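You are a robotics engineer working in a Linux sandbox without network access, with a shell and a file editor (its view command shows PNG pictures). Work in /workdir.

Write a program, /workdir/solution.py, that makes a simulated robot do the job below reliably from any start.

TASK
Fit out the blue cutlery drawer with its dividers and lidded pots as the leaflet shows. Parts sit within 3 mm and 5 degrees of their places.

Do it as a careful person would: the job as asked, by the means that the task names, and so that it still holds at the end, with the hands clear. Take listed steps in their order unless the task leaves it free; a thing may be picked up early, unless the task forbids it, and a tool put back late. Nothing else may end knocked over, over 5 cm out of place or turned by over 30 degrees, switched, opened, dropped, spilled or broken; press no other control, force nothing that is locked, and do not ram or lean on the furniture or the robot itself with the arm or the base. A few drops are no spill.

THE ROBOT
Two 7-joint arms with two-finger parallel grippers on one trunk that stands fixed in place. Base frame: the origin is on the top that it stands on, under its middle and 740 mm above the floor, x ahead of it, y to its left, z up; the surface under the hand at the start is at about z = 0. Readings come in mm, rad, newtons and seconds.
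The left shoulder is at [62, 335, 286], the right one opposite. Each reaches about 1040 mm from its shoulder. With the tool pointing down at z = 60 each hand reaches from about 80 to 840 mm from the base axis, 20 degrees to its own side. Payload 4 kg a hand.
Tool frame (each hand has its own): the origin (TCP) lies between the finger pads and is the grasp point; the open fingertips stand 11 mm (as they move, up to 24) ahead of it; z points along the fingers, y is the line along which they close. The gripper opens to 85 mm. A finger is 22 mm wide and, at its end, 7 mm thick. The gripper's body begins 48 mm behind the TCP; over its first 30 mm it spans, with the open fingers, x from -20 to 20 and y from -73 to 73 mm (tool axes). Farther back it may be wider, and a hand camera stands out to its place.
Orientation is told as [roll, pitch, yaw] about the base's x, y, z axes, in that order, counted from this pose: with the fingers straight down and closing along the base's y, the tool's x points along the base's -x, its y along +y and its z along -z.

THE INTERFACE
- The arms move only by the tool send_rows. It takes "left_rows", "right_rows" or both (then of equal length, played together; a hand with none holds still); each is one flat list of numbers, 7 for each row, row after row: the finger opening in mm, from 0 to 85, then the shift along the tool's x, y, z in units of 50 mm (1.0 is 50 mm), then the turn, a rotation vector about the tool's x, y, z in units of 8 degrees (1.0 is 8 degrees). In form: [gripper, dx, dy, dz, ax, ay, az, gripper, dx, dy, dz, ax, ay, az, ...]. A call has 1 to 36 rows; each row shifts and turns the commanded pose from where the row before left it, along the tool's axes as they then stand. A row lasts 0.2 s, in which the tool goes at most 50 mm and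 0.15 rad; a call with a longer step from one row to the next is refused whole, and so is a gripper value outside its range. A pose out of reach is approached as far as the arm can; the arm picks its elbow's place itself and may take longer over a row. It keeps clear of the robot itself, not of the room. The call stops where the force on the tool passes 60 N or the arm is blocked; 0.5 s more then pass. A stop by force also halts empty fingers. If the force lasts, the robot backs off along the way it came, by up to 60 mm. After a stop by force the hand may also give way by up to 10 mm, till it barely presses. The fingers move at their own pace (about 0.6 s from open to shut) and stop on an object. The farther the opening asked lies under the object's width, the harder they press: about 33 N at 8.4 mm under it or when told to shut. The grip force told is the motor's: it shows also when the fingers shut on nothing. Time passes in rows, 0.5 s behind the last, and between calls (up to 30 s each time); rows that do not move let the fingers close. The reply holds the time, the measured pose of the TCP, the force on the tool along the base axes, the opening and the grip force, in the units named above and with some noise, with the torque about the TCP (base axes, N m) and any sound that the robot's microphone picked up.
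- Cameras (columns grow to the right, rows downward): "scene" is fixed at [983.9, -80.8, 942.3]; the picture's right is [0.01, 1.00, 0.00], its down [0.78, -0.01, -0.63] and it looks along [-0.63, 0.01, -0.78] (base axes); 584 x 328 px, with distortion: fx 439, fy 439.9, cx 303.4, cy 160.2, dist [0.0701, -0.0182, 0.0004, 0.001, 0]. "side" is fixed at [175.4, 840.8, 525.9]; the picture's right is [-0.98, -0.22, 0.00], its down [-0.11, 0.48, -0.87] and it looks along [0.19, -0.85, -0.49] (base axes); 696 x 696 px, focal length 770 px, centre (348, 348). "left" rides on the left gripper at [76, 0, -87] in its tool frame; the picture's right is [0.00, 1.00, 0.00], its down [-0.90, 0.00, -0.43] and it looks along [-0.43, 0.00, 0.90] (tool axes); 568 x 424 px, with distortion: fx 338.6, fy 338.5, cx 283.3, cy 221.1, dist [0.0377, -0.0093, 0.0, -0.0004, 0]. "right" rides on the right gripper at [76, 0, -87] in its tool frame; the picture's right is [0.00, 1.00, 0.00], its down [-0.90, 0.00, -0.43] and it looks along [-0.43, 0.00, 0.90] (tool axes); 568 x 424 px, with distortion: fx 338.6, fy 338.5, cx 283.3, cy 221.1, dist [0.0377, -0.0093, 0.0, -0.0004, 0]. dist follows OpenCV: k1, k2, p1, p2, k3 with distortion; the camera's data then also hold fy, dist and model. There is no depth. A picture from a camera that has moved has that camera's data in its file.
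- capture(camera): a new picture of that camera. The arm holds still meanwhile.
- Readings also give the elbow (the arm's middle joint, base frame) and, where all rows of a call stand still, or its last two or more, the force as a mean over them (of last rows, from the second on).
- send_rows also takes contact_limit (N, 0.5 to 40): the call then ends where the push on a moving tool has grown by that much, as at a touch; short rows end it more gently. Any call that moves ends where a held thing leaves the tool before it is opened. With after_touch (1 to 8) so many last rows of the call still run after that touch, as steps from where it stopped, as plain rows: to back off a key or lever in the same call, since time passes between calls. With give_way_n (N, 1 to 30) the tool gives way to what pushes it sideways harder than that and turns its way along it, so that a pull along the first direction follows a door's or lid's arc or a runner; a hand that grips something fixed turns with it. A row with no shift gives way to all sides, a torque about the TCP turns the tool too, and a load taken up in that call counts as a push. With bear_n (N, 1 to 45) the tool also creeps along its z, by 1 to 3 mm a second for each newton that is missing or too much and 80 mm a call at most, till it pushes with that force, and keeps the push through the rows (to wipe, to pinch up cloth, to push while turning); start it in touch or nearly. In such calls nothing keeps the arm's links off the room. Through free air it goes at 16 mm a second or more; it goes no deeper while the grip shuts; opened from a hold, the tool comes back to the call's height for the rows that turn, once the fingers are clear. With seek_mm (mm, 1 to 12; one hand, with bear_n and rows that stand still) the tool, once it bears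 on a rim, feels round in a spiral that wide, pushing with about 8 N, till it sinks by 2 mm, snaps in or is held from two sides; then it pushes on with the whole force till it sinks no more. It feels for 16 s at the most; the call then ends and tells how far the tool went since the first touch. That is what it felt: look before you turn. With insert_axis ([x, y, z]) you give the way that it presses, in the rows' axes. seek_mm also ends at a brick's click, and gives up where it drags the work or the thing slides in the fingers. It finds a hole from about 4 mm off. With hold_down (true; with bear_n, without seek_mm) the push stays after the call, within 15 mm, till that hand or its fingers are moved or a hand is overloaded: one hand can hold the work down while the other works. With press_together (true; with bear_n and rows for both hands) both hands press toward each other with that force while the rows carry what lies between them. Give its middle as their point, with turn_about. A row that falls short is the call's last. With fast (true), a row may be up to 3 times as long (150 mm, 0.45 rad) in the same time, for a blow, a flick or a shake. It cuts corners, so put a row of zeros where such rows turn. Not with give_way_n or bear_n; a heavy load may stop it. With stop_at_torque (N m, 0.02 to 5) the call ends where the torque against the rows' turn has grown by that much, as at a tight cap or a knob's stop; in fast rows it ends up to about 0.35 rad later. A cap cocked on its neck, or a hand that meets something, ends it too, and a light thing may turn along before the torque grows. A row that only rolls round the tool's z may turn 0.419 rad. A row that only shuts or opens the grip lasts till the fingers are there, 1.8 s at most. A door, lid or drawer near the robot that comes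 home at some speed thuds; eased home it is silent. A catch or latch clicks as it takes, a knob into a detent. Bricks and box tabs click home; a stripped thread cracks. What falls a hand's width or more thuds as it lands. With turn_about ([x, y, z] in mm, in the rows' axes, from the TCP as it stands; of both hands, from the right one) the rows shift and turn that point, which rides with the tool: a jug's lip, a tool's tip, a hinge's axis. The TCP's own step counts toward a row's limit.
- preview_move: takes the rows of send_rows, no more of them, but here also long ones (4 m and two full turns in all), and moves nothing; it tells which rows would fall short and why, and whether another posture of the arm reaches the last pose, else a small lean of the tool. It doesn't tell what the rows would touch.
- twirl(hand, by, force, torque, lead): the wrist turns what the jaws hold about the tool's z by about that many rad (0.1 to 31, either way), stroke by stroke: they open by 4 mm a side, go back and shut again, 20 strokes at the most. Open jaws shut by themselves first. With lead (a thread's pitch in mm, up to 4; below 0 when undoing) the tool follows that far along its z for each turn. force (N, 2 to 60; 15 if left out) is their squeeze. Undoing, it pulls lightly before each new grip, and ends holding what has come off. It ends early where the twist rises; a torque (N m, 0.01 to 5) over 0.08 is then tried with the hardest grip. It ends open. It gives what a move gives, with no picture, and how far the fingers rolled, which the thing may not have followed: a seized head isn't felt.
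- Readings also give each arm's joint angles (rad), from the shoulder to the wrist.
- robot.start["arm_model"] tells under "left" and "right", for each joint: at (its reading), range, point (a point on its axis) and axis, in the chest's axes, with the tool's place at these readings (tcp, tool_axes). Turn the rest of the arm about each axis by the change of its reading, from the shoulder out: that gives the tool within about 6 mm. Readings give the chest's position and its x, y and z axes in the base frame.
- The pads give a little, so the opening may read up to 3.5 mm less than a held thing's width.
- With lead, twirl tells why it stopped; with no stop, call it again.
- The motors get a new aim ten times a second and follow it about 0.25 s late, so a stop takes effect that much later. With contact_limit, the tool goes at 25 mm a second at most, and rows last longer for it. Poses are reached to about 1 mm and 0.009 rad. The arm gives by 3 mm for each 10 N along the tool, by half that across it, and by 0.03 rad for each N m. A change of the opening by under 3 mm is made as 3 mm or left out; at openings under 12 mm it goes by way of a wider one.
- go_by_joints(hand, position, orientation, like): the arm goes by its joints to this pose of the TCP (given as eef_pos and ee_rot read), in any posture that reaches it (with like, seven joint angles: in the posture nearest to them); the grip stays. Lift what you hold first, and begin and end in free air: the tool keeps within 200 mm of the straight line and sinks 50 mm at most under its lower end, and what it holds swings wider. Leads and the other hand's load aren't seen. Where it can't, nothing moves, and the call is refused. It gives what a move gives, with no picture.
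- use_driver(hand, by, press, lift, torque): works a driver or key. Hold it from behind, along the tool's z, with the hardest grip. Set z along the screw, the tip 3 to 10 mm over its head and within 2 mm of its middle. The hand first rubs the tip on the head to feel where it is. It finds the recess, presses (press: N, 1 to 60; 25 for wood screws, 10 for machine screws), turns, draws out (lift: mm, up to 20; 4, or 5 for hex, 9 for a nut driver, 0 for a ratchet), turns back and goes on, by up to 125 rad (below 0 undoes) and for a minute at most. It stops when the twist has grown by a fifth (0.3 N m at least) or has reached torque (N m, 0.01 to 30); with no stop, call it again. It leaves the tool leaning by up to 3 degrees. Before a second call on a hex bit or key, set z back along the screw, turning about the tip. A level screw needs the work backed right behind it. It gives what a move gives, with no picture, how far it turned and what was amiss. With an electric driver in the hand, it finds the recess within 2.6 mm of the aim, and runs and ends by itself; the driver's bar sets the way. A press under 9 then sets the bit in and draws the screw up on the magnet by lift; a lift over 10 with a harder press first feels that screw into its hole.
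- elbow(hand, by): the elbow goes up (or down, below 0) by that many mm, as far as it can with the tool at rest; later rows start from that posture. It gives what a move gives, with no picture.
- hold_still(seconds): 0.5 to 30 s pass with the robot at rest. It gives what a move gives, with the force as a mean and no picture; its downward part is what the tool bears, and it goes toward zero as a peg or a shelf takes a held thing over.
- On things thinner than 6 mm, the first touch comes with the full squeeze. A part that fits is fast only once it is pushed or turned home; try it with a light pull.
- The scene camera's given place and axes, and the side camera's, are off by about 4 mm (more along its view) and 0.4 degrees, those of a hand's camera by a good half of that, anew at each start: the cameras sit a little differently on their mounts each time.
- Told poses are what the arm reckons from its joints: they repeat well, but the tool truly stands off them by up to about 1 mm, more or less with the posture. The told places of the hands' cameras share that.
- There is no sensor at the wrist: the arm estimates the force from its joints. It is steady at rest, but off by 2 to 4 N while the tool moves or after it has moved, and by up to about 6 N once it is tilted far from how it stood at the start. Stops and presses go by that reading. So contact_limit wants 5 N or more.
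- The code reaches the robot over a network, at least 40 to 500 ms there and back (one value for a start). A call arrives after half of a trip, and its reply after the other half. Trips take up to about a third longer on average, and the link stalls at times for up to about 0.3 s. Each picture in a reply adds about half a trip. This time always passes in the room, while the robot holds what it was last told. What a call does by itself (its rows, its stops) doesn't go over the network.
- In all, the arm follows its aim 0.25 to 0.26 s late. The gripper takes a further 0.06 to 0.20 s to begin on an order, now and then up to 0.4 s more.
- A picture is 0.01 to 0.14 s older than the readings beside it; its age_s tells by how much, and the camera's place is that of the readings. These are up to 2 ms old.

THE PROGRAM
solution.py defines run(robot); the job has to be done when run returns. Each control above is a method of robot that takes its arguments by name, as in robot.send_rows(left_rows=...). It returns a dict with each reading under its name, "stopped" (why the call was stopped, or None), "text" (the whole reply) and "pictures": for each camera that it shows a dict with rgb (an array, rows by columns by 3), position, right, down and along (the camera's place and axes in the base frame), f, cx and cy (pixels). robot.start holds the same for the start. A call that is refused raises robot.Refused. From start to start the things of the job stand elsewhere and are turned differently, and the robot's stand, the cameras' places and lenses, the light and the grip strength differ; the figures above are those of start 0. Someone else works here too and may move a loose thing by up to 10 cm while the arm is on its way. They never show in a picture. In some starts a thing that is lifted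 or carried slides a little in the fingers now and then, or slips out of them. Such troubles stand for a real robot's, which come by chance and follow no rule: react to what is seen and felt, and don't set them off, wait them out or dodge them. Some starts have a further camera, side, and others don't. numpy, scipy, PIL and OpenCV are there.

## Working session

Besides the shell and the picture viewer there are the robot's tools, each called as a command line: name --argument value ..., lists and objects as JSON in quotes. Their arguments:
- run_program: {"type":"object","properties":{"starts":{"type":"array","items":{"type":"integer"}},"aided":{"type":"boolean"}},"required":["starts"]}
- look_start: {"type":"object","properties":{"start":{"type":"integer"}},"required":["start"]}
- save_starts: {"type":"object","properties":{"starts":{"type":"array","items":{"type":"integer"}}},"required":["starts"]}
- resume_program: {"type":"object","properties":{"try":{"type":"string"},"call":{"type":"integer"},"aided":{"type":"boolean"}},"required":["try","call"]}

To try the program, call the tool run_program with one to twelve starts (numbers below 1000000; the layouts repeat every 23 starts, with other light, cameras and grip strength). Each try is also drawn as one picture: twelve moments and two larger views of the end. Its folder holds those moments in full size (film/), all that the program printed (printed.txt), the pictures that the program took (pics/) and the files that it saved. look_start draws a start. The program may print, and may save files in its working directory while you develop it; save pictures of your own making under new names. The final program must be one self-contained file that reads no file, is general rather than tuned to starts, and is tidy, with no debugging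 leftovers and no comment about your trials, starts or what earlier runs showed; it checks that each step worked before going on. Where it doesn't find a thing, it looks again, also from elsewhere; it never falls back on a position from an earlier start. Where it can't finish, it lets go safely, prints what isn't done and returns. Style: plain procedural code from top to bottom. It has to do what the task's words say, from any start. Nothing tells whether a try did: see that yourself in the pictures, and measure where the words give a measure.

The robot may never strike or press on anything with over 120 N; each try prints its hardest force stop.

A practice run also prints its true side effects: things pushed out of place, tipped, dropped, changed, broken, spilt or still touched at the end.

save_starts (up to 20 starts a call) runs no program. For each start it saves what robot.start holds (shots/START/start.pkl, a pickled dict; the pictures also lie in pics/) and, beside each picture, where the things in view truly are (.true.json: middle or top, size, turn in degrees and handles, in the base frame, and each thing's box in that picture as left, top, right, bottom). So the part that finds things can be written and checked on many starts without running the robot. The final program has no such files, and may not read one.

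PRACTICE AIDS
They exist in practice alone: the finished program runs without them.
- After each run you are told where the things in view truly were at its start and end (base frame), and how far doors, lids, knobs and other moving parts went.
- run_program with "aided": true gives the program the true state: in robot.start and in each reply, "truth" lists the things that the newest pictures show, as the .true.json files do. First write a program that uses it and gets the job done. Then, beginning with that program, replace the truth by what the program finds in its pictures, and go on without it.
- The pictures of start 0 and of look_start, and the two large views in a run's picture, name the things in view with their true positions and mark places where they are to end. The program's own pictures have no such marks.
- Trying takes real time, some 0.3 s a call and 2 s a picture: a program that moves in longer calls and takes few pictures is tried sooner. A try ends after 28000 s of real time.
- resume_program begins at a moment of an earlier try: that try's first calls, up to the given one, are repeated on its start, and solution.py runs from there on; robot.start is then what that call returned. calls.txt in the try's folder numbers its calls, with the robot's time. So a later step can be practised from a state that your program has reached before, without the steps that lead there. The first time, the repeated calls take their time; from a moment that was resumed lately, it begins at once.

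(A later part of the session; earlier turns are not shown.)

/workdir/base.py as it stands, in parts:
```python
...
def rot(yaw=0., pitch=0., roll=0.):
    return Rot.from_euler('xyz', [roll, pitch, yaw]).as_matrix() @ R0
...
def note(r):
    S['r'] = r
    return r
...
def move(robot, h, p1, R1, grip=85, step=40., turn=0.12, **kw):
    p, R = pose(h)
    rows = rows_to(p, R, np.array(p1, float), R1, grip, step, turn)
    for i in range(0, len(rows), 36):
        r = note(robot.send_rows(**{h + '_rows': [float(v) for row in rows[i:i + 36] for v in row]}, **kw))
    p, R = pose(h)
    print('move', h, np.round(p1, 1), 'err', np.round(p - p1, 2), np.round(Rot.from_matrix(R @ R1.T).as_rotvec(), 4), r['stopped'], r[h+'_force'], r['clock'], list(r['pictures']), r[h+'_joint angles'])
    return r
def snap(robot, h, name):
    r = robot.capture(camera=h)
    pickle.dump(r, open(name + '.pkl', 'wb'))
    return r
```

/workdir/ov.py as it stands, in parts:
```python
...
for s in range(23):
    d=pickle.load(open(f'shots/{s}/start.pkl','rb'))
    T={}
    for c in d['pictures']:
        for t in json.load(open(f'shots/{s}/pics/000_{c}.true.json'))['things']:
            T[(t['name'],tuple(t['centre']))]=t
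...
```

run_program --starts '[1]'

```text
start 1: the program ran to its end; ended at 26 s after 20 calls; force stops 0; side effects: none; picture: runs/004_start1/film.png
truly, at the start (base frame, mm): cross divider middle [360.0, 395.0, 23.0], turned 0.0 degrees; long divider middle [360.0, 350.0, 23.0], turned 180.0 degrees; long divider middle [360.0, 305.0, 23.0], turned 180.0 degrees; long divider middle [360.0, 260.0, 23.0], turned 180.0 degrees; short divider middle [270.0, -350.0, 23.0], turned -90.0 degrees; beech pot middle [495.0, -323.0, 32.0], turned -126.0 degrees; walnut lid middle [320.0, -469.0, 13.0], turned 56.0 degrees; short divider middle [320.0, -350.0, 23.0], turned -90.0 degrees; beech pot middle [483.0, -423.0, 32.0], turned 120.0 degrees; walnut lid middle [512.0, -590.0, 13.0], turned 28.0 degrees; leaflet middle [677.0, -5.0, 133.0], turned -86.0 degrees; cutlery drawer middle [366.0, -50.0, 40.0], turned 90.0 degrees
truly, at the end (base frame, mm): cross divider middle [360.0, 395.0, 23.0], turned 0.0 degrees; long divider middle [360.0, 350.0, 23.0], turned 180.0 degrees; long divider middle [360.0, 305.0, 23.0], turned 180.0 degrees; long divider middle [360.0, 260.0, 23.0], turned 180.0 degrees; short divider middle [270.0, -350.0, 23.0], turned -90.0 degrees; beech pot middle [495.0, -323.0, 32.0], turned -126.0 degrees; walnut lid middle [320.0, -469.0, 13.0], turned 56.0 degrees; short divider middle [320.0, -350.0, 23.0], turned -90.0 degrees; beech pot middle [483.0, -423.0, 32.0], turned 120.0 degrees; walnut lid middle [512.0, -590.0, 13.0], turned 28.0 degrees; leaflet middle [677.0, -5.0, 133.0], turned -86.0 degrees; cutlery drawer middle [366.0, -50.0, 40.0], turned 90.0 degrees
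 [0.1, 0.1, -0.9] 2.5 [] [-1.325, 0.759, -1.759, 1.616, 0.747, 1.665, 2.726]
move left [450  75 300] err [-0.3  0.3  0.7] [ 0.    -0.004  0.   ] None [-1.2, 0.0, -0.6] 3.9 [] [0.253, 0.431, -0.504, 1.386, 0.209, 1.375, 2.381]
clock: 3.9
left_eef_pos: [449.7, 75.3, 300.7]
left_ee_rot: [0.0, -0.004, 0.0]
left_force: [-1.2, 0.0, -0.6]
left_moment: [0.37, -0.19, 0.19]
left_finger_gap: 85.1
left_finger_force: 0.1
left_joint angles: [0.253, 0.431, -0.504, 1.386, 0.209, 1.375, 2.381]
left_elbow: [229.0, 292.9, 669.2]
right_eef_pos: [401.4, -479.0, 320.2]
right_ee_rot: [0.002, -0.002, -0.002]
right_force: [0.0, 0.0, -0.9]
right_moment: [0.08, 0.09, 0.26]
right_finger_gap: 85.1
right_finger_force: 0.2
right_joint angles: [-1.325, 0.759, -1.758, 1.616, 0.747, 1.665, 2.726]
right_elbow: [117.0, -609.8, 595.1]
left joints allow a turn about the tool's z of: [1.396, -6.283]
chest position: [-0.0, -0.1, 285.8]
chest axes: [[1.0, 0.0, 0.0], [0.0, 1.0, 0.0], [0.0, 0.0, 1.0]]
taken dict_keys(['stopped', 'text', 'taken', 'pictures'])
[ 0.86845417  0.         -0.49059897]
move left [630.4 150.  287.8] err [ 0.56 -0.2  -0.9 ] [0.0025 0.0089 0.0017] None [-2.4, -1.8, 1.7] 6.5 [] [0.195, 0.393, -0.325, 1.641, 0.644, 0.668, 2.257]
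move left [630.4  50.  287.8] err [-1.04  0.8  -0.4 ] [-0.0016 -0.0091 -0.0042] None [-1.6, -0.9, 1.5] 9.1 [] [0.426, 0.489, -0.298, 1.496, 0.737, 0.787, 2.061]
move left [630.4 -50.  287.8] err [ 0.46 -0.4  -0.2 ] [0.0016 0.0049 0.0051] None [-1.5, -1.2, 0.8] 11.1 [] [0.625, 0.644, -0.267, 1.211, 0.73, 0.976, 2.011]
move left [ 630.4 -150.   287.8] err [-0.54  0.3  -0.3 ] [-0.0016 -0.0001 -0.0041] None [-2.8, -0.5, 1.3] 13.2 [] [0.784, 0.833, -0.26, 0.853, 0.737, 1.161, 2.023]
move left [480   0 250] err [0.  0.6 1.5] [-0.0024 -0.0061  0.0003] None [-3.6, -0.8, 2.4] 15.7 [] [0.768, 0.37, -0.223, 1.801, 0.864, 0.791, 1.607]
move left [560.4 150.  167.8] err [-1.14 -1.5  -0.3 ] [0.0058 0.0069 0.002 ] None [-2.3, -1.3, 1.7] 18.5 [] [0.517, 0.431, 0.005, 2.035, 1.136, 0.316, 1.592]
move left [560.4  50.  167.8] err [0.56 1.   0.1 ] [-0.0033 -0.0051 -0.0003] None [-4.0, -0.3, 2.7] 21.3 [] [0.658, 0.527, -0.073, 1.861, 1.054, 0.489, 1.539]
move left [560.4 -50.  167.8] err [-0.04  0.   -0.6 ] [0.0041 0.0069 0.0009] None [-3.0, -1.2, 0.9] 23.2 [] [0.764, 0.665, -0.159, 1.59, 0.939, 0.703, 1.588]
move left [ 560.4 -150.   167.8] err [-0.64 -0.3   0.2 ] [ 0.0016 -0.0021 -0.0039] None [-1.2, -2.5, 3.6] 25.2 [] [0.876, 0.822, -0.199, 1.271, 0.883, 0.892, 1.639]
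```

```bash
cd /workdir; ls -R runs/004_start1 | head -60; cat runs/004_start1/calls.txt | cut -c1-200; head -3 runs/004_start1/printed.txt; python3 -c "
import pickle,cv2,numpy as np
ims=[cv2.rotate(pickle.load(open(f'runs/004_start1/l{k}.pkl','rb'))['pictures']['left']['rgb'][:,:,::-1].copy(),cv2.ROTATE_180) for k in range(8)]
cv2.imwrite('pics/la.png',cv2.resize(np.vstack([np.hstack(ims[0:2]),np.hstack(ims[2:4])]),None,fx=1.5,fy=1.5,interpolation=cv2.INTER_CUBIC))
cv2.imwrite('pics/lb.png',cv2.resize(np.vstack([np.hstack(ims[4:6]),np.hstack(ims[6:8])]),None,fx=1.5,fy=1.5,interpolation=cv2.INTER_CUBIC))
"
```

```text
runs/004_start1:
a0.pkl
calls.txt
film
film.png
l0.pkl
l1.pkl
l2.pkl
l3.pkl
l4.pkl
l5.pkl
l6.pkl
l7.pkl
pics
printed.txt
solution.py

runs/004_start1/film:
00_0s.png
01_0s.png
02_6s.png
03_6s.png
04_13s.png
05_13s.png
06_18s.png
07_18s.png
08_24s.png
09_24s.png
10_26s.png
11_26s.png

runs/004_start1/pics:
000_left.json
000_left.png
000_right.json
000_right.png
000_scene.json
000_scene.png
000_side.json
000_side.png
003_left.json
003_left.png
006_left.json
006_left.png
008_left.json
008_left.png
010_left.json
010_left.png
013_left.json
013_left.png
017_left.json
017_left.png
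019_left.json
019_left.png
021_left.json
021_left.png
024_left.json
024_left.png
1 2.5 s send_rows
2 3.9 s send_rows
3 4.2 s capture
4 6.5 s send_rows
5 6.8 s capture
6 9.1 s send_rows
7 9.4 s capture
8 11.1 s send_rows
9 11.4 s capture
10 13.2 s send_rows
11 13.5 s capture
12 15.7 s send_rows
13 18.5 s send_rows
14 18.8 s capture
15 21.3 s send_rows
16 21.6 s capture
17 23.2 s send_rows
18 23.6 s capture
19 25.2 s send_rows
20 25.6 s capture
move right [ 400 -480  320] err [1.4 0.9 0.2] [-0.    -0.002 -0.002] None [0.1, 0.1, -0.9] 2.5 [] [-1.325, 0.759, -1.759, 1.616, 0.747, 1.665, 2.726]
move left [450  75 300] err [-0.3  0.3  0.7] [ 0.    -0.004  0.   ] None [-1.2, 0.0, -0.6] 3.9 [] [0.253, 0.431, -0.504, 1.386, 0.209, 1.375, 2.381]
clock: 3.9
```

View /workdir/pics/la.png

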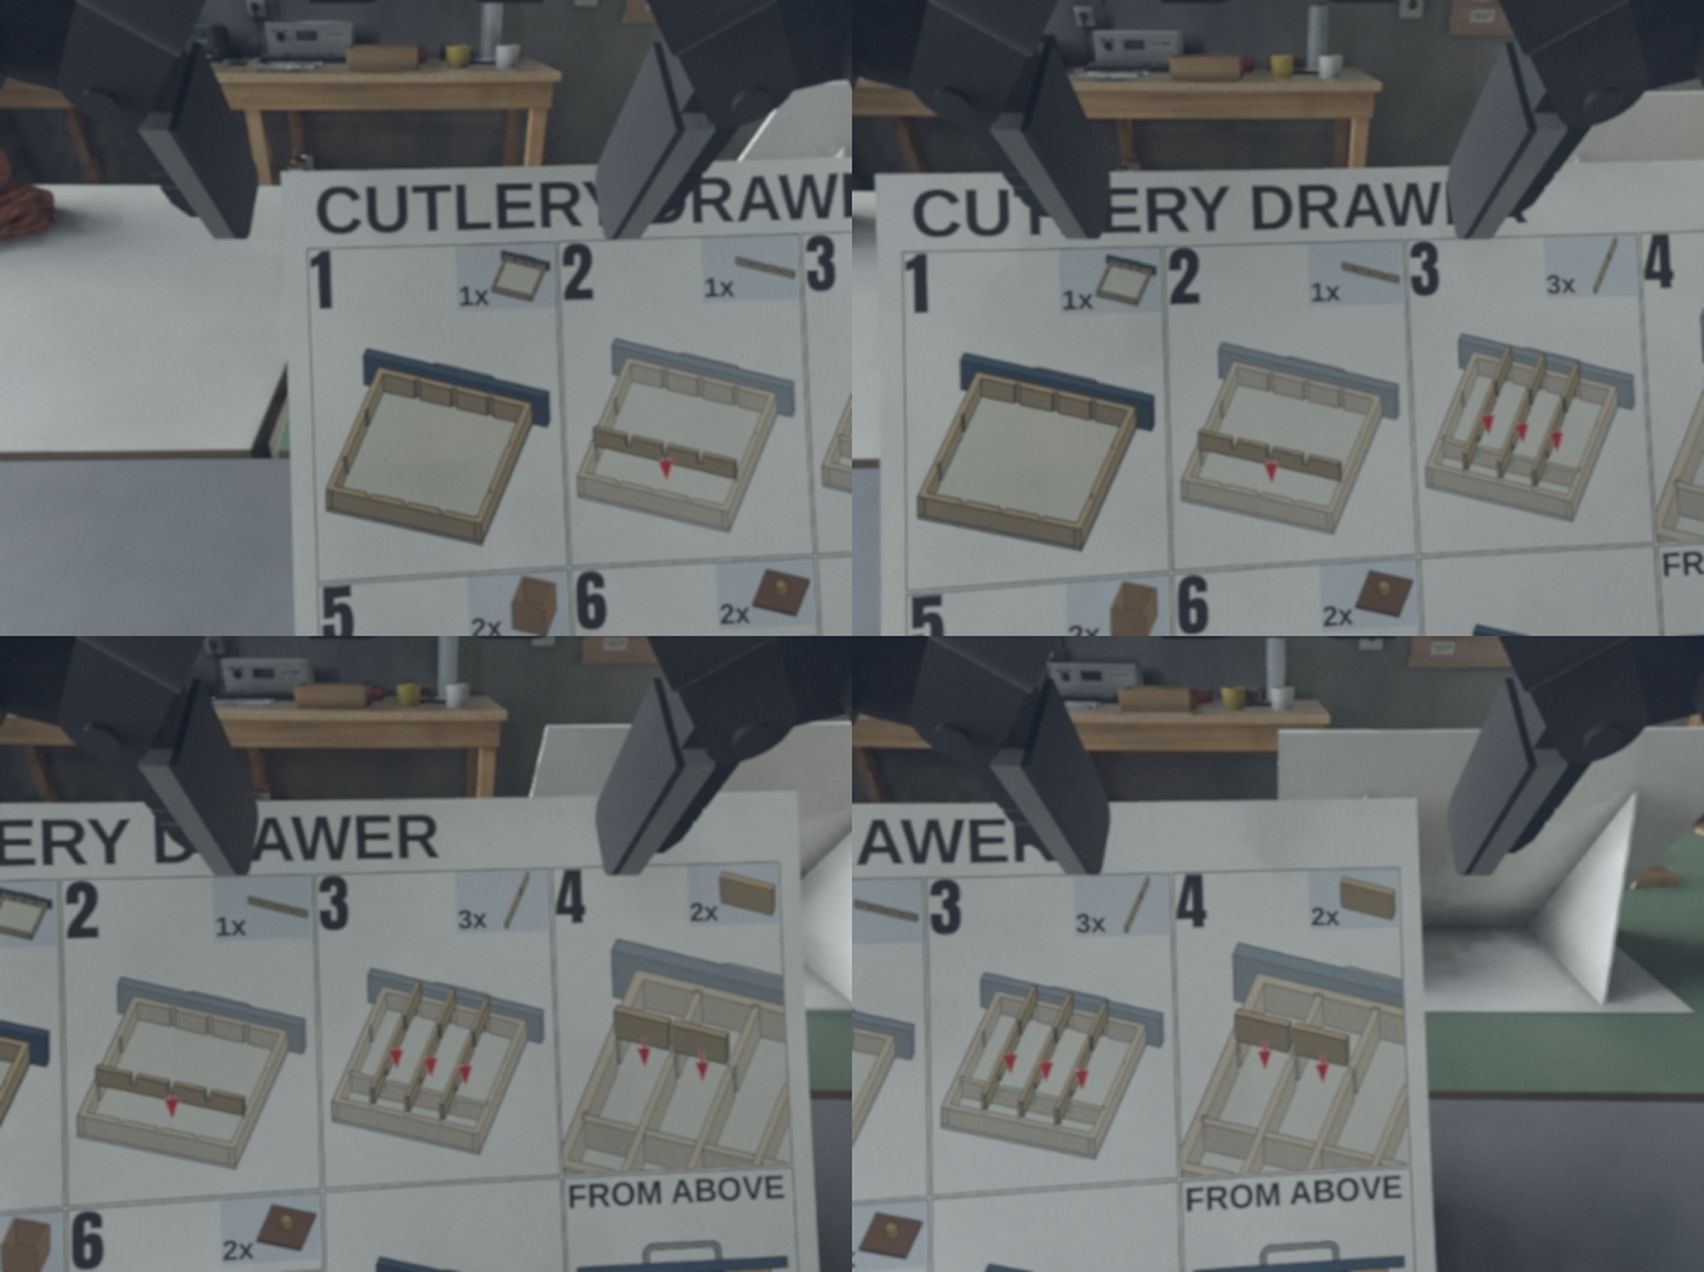

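View /workdir/pics/lb.png

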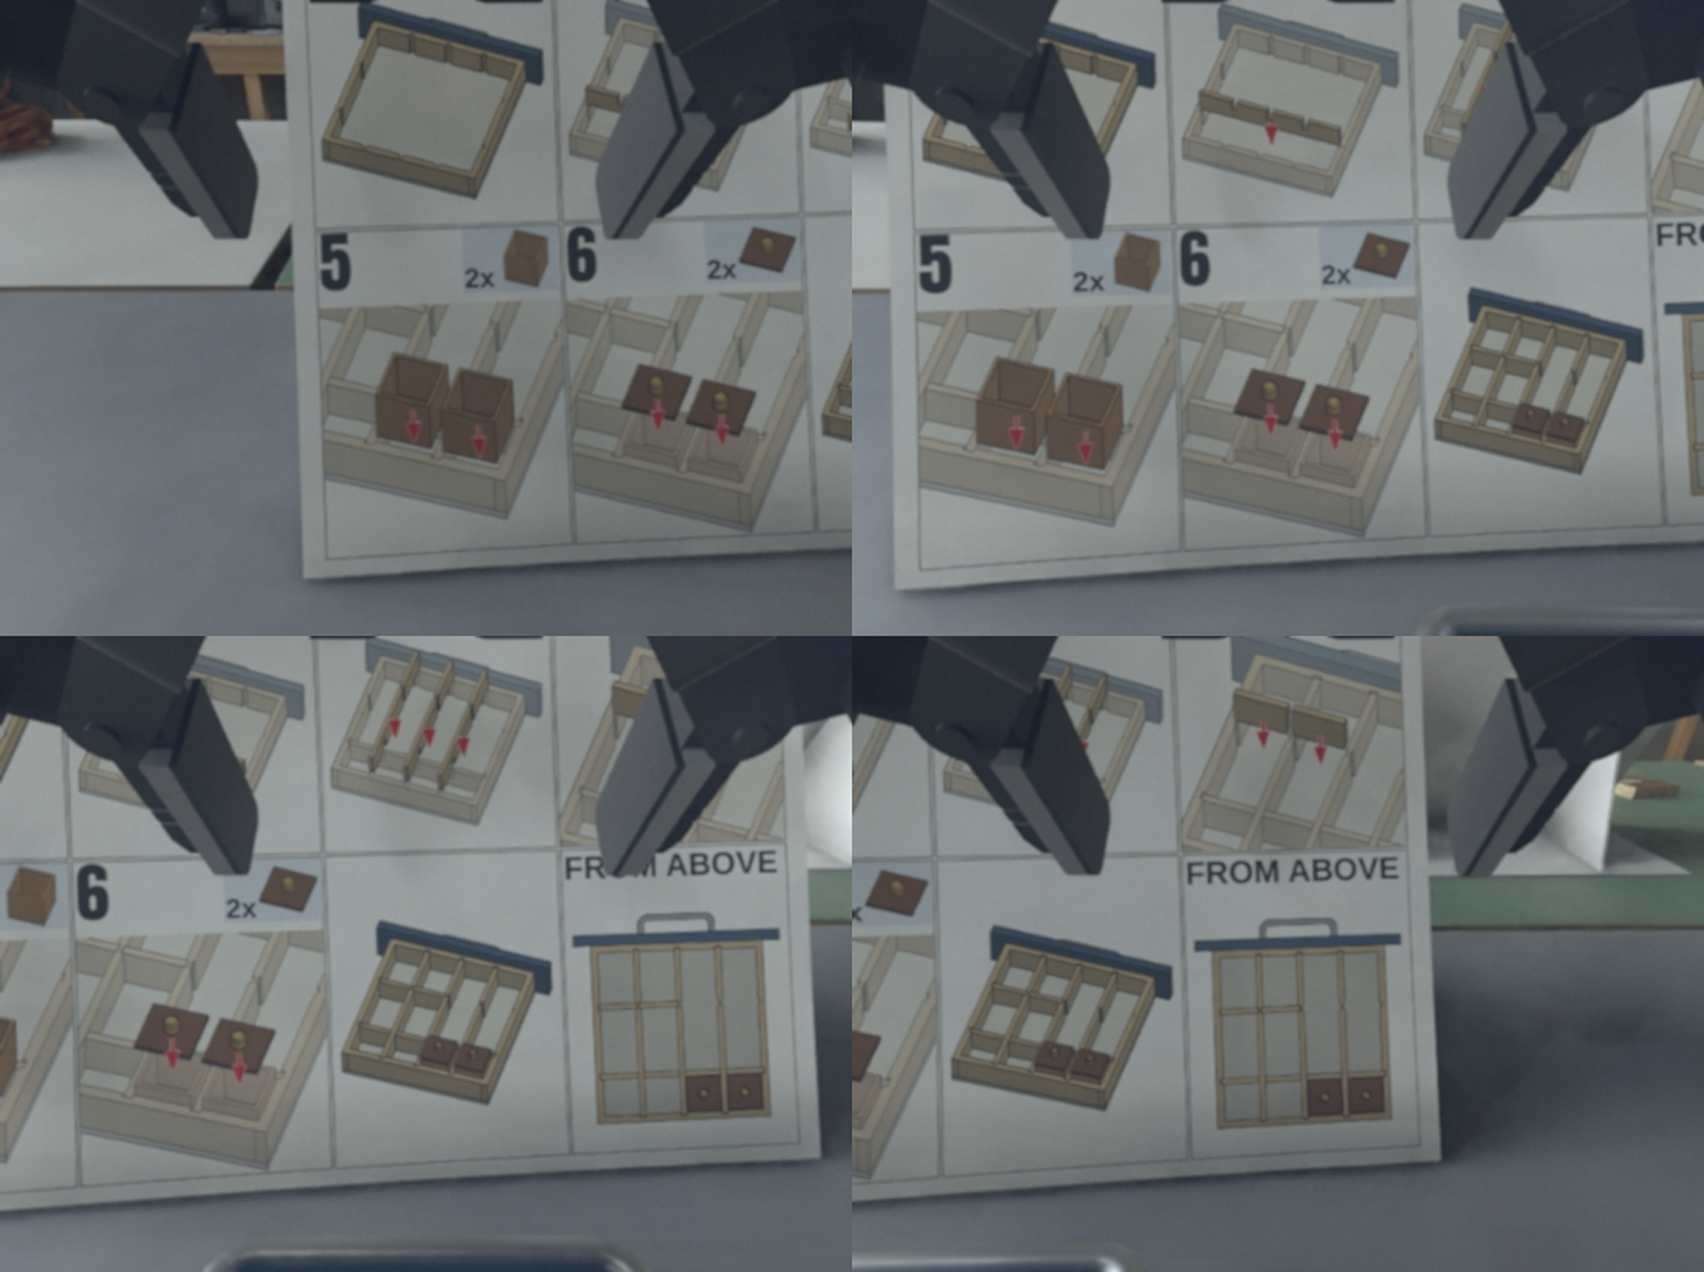

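```bash
cd /workdir; cat > cam.py <<'E'
import numpy as np, cv2
def project(c, P):
    P=np.asarray(P,float); d=P-c['position']
    z=d@c['along']; x=d@c['right']/z; y=d@c['down']/z
    if 'dist' in c:
        k1,k2,p1,p2,k3=c['dist']; r2=x*x+y*y; g=1+k1*r2+k2*r2*r2+k3*r2**3
        x,y=x*g+2*p1*x*y+p2*(r2+2*x*x), y*g+p1*(r2+2*y*y)+2*p2*x*y
    return np.stack([c['cx']+c['f']*x, c['cy']+c.get('fy',c['f'])*y],-1)
E
cat > lf.py <<'E'
import json,pickle,numpy as np,cv2
from cam import *
out=[]
for s in range(23):
    d=pickle.load(open(f'shots/{s}/start.pkl','rb'))
    t=[t for c in d['pictures'] for t in json.load(open(f'shots/{s}/pics/000_{c}.true.json'))['things'] if t['name']=='leaflet'][0]
    a=np.radians(t['yaw']); ex=np.array([np.cos(a),np.sin(a),0]); ey=np.array([-np.sin(a),np.cos(a),0])
    o=np.array([*t['centre'][:2],0])-ey*96
    up=ey*np.sin(np.radians(28))+np.array([0,0,np.cos(np.radians(28))])
    u,v=np.meshgrid(np.arange(80,230,1.),np.arange(160,-10,-1.))
    P=o+u[...,None]*ex+v[...,None]*up
    row=[]
    for c in ['right','left','side']:
        q=project(d['pictures'][c],P).astype(np.float32)
        row.append(cv2.remap(d['pictures'][c]['rgb'][:,:,::-1].copy(),q[...,0],q[...,1],cv2.INTER_CUBIC))
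    im=np.hstack(row);cv2.putText(im,str(s),(5,20),0,.7,(0,255,255),2);out.append(im)
out.append(out[0]*0)
cv2.imwrite('pics/lf.png',np.vstack([np.hstack(out[r*4:r*4+4]) for r in range(6)]))
E
python3 lf.py
```

```text
(no output)
```

View /workdir/pics/lf.png

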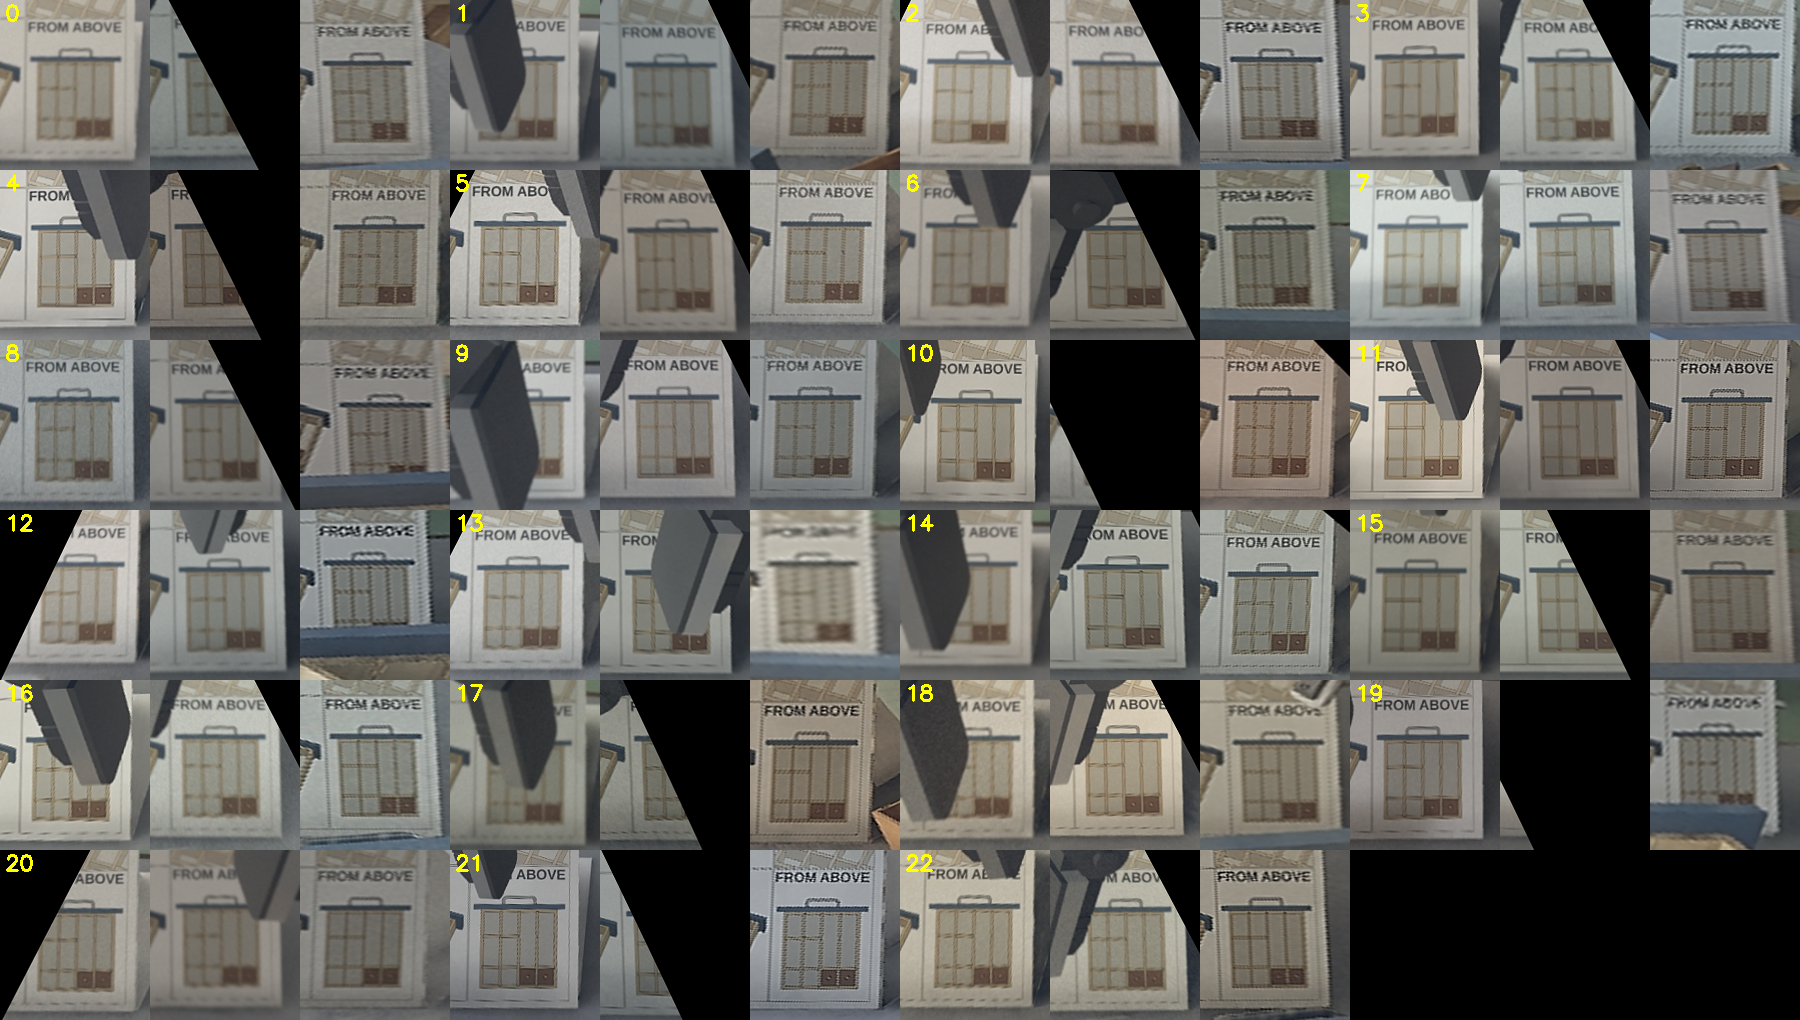

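```bash
cd /workdir; cat base.py > solution.py; cat >> solution.py <<'E'
CAM=np.array([76,0,-87.])
def view(robot,h,cam,yaw,pitch,name):
    R=rot(np.radians(yaw),np.radians(pitch))
    move(robot,h,np.array(cam,float)-R@CAM,R)
    snap(robot,h,name)
def run(robot):
    note(robot.start)
    move(robot,'right',[400,-480,320],rot())
    view(robot,'left',[340,-50,420],0,20,'d0')
    view(robot,'left',[360,-50,330],0,20,'d1')
    view(robot,'left',[280,20,230],0,20,'d2')
    view(robot,'left',[420,20,230],0,10,'d3')
    view(robot,'left',[420,-120,230],0,10,'d4')
    view(robot,'left',[280,-120,230],0,20,'d5')
    view(robot,'left',[360,330,380],0,20,'r0')
    view(robot,'left',[280,330,220],0,20,'r1')
    view(robot,'left',[440,330,220],0,20,'r2')
    view(robot,'left',[360,560,200],-90,-15,'r3')
    view(robot,'left',[360,330,380],0,0,'r4')
    view(robot,'left',[360,130,200],90,-15,'r5')
    view(robot,'left',[360,330,380],0,0,'r6')
    view(robot,'right',[400,-450,420],0,20,'p0')
    view(robot,'right',[300,-380,200],0,20,'p1')
    view(robot,'right',[490,-370,220],0,20,'p2')
    view(robot,'right',[220,-470,170],0,-10,'p3')
    view(robot,'right',[300,-520,190],90,-15,'p4')
    view(robot,'right',[360,-250,260],90,-10,'p5')
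E
```

```text
(no output)
```

run_program --starts '[1]'

```text
start 1: the program ran to its end; ended at 61 s after 39 calls; force stops 0; side effects: none; picture: runs/005_start1/film.png
truly, at the start (base frame, mm): cross divider middle [360.0, 395.0, 23.0], turned 0.0 degrees; long divider middle [360.0, 350.0, 23.0], turned 180.0 degrees; long divider middle [360.0, 305.0, 23.0], turned 180.0 degrees; long divider middle [360.0, 260.0, 23.0], turned 180.0 degrees; short divider middle [270.0, -350.0, 23.0], turned -90.0 degrees; beech pot middle [495.0, -323.0, 32.0], turned -126.0 degrees; walnut lid middle [320.0, -469.0, 13.0], turned 56.0 degrees; short divider middle [320.0, -350.0, 23.0], turned -90.0 degrees; beech pot middle [483.0, -423.0, 32.0], turned 120.0 degrees; walnut lid middle [512.0, -590.0, 13.0], turned 28.0 degrees; leaflet middle [677.0, -5.0, 133.0], turned -86.0 degrees; cutlery drawer middle [366.0, -50.0, 40.0], turned 90.0 degrees
truly, at the end (base frame, mm): cross divider middle [360.0, 395.0, 23.0], turned 0.0 degrees; long divider middle [360.0, 350.0, 23.0], turned 180.0 degrees; long divider middle [360.0, 305.0, 23.0], turned 180.0 degrees; long divider middle [360.0, 260.0, 23.0], turned 180.0 degrees; short divider middle [270.0, -350.0, 23.0], turned -90.0 degrees; beech pot middle [495.0, -323.0, 32.0], turned -126.0 degrees; walnut lid middle [320.0, -469.0, 13.0], turned 56.0 degrees; short divider middle [320.0, -350.0, 23.0], turned -90.0 degrees; beech pot middle [483.0, -423.0, 32.0], turned 120.0 degrees; walnut lid middle [512.0, -590.0, 13.0], turned 28.0 degrees; cutlery drawer middle [366.0, -50.0, 40.0], turned 90.0 degrees; leaflet middle [677.0, -5.0, 133.0], turned -86.0 degrees
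.9, -0.5] 11.1 [] [0.339, 0.822, -0.461, 1.299, 0.234, 1.227, 2.356]
move left [ 479.7 -120.   131.1] err [-0.34 -0.3   0.08] [0.0049 0.0015 0.0031] None [0.9, 3.3, -0.8] 13.2 [] [0.616, 1.025, -0.419, 0.836, 0.227, 1.449, 2.231]
move left [ 321.7 -120.   122.3] err [-0.46  1.1   0.65] [-0.0028 -0.0021 -0.006 ] None [1.1, 1.6, -0.6] 15.5 [] [0.625, 0.89, -0.525, 1.264, 0.113, 1.253, 2.089]
move left [401.7 330.  272.3] err [-0.06 -0.8  -1.25] [-0.0028  0.0019  0.003 ] None [0.3, 1.1, 0.6] 19.9 [] [-0.347, 0.428, -0.506, 1.555, 0.147, 1.559, 2.957]
move left [321.7 330.  112.3] err [-0.06  1.    0.05] [-0.0028  0.0019  0.003 ] None [-0.1, 1.0, 0.1] 23.0 [] [-0.342, 0.517, -0.454, 2.058, 0.218, 0.977, 2.885]
move left [481.7 330.  112.3] err [ 0.14 -1.    0.25] [ 0.0019 -0.0021 -0.0057] None [0.3, 0.5, -0.3] 25.4 [] [-0.246, 0.782, -0.428, 1.499, 0.272, 1.279, 2.899]
move left [360.  464.1 135.6] err [ 41.7  -46.37  -7.83] [0.1689 0.1599 0.5301] None [-0.5, 1.8, 0.6] 29.0 [] [-0.956, 1.627, -2.138, 1.972, 1.265, 2.049, 3.056]
move left [436. 330. 293.] err [-0.3 -0.6  0.3] [-0.003  0.002  0.   ] None [-1.4, 0.5, -0.7] 32.2 [] [-0.859, 0.913, -1.857, 1.672, 0.874, 1.73, 2.171]
move left [360.  225.9 135.6] err [-0.2   0.57 -0.33] [ 0.0032 -0.0029 -0.0046] None [0.7, 0.8, 1.8] 36.3 [] [-0.197, 0.641, -1.089, 2.063, 0.82, 1.155, 0.218]
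move left [436. 330. 293.] err [0.5 0.2 0. ] [-0.003  0.003  0.004] None [-0.5, 0.3, 0.1] 40.5 [] [-0.864, 0.902, -1.841, 1.67, 0.866, 1.717, 2.183]
move right [ 441.7 -450.   312.3] err [-1.26 -0.9   0.05] [ 0.     -0.0001  0.003 ] None [0.4, -1.2, 0.3] 43.2 [] [-0.85, 0.859, -1.433, 1.253, 0.712, 1.997, 2.717]
move right [ 341.7 -380.    92.3] err [ 0.04 -0.7   0.25] [ 0.     -0.0001  0.003 ] None [0.4, -0.9, 0.3] 46.9 [] [-0.89, 1.038, -1.316, 1.988, 0.864, 1.377, 2.293]
move right [ 531.7 -370.   112.3] err [ 0.24 -0.4  -1.15] [-0.0037  0.0039 -0.0056] None [0.3, -1.4, -0.3] 49.4 [] [-0.56, 1.169, -1.213, 1.262, 0.881, 1.677, 2.564]
move right [ 310.  -470.    97.5] err [ 0.25 -0.4  -0.22] [ 0.0059 -0.0075  0.0051] None [1.0, -0.6, -0.3] 52.4 [] [-1.571, 0.937, -1.553, 2.426, 1.276, 0.963, 2.33]
move right [ 300.  -424.1  125.6] err [  2.2  -10.63  -8.83] [-0.025   0.0249 -0.4541] None [0.2, -1.1, 1.0] 56.7 [] [-1.201, 1.763, -2.374, 2.314, 1.114, 2.046, 3.054]
move right [ 360.  -160.   187.5] err [-1.   -1.25  1.08] [ 0.0005 -0.0049 -0.0007] None [0.7, -0.1, -0.6] 60.5 [] [-0.412, 1.318, -2.073, 2.066, 1.134, 1.696, 2.929]
```

```bash
cd /workdir; cat > mon.py <<'E'
import pickle,cv2,numpy as np,sys
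def load(run,n):
    return list(pickle.load(open(f'{run}/{n}.pkl','rb'))['pictures'].values())[0]
if __name__=='__main__':
    run,out=sys.argv[1:3]; names=sys.argv[3:]
    ims=[cv2.resize(load(run,n)['rgb'][:,:,::-1].copy(),None,fx=1.5,fy=1.5,interpolation=cv2.INTER_CUBIC) for n in names]
    for im,n in zip(ims,names): cv2.putText(im,n,(5,20),0,.7,(0,255,255),2)
    if len(ims)%2: ims.append(ims[0]*0)
    cv2.imwrite('pics/'+out+'.png',np.vstack([np.hstack(ims[i:i+2]) for i in range(0,len(ims),2)]))
E
python3 mon.py runs/005_start1 a d0 d1 d2 d3;python3 mon.py runs/005_start1 b r0 r1 r2 r3 r5 p5; python3 mon.py runs/005_start1 c p0 p1 p2 p3
```

```text
(no output)
```

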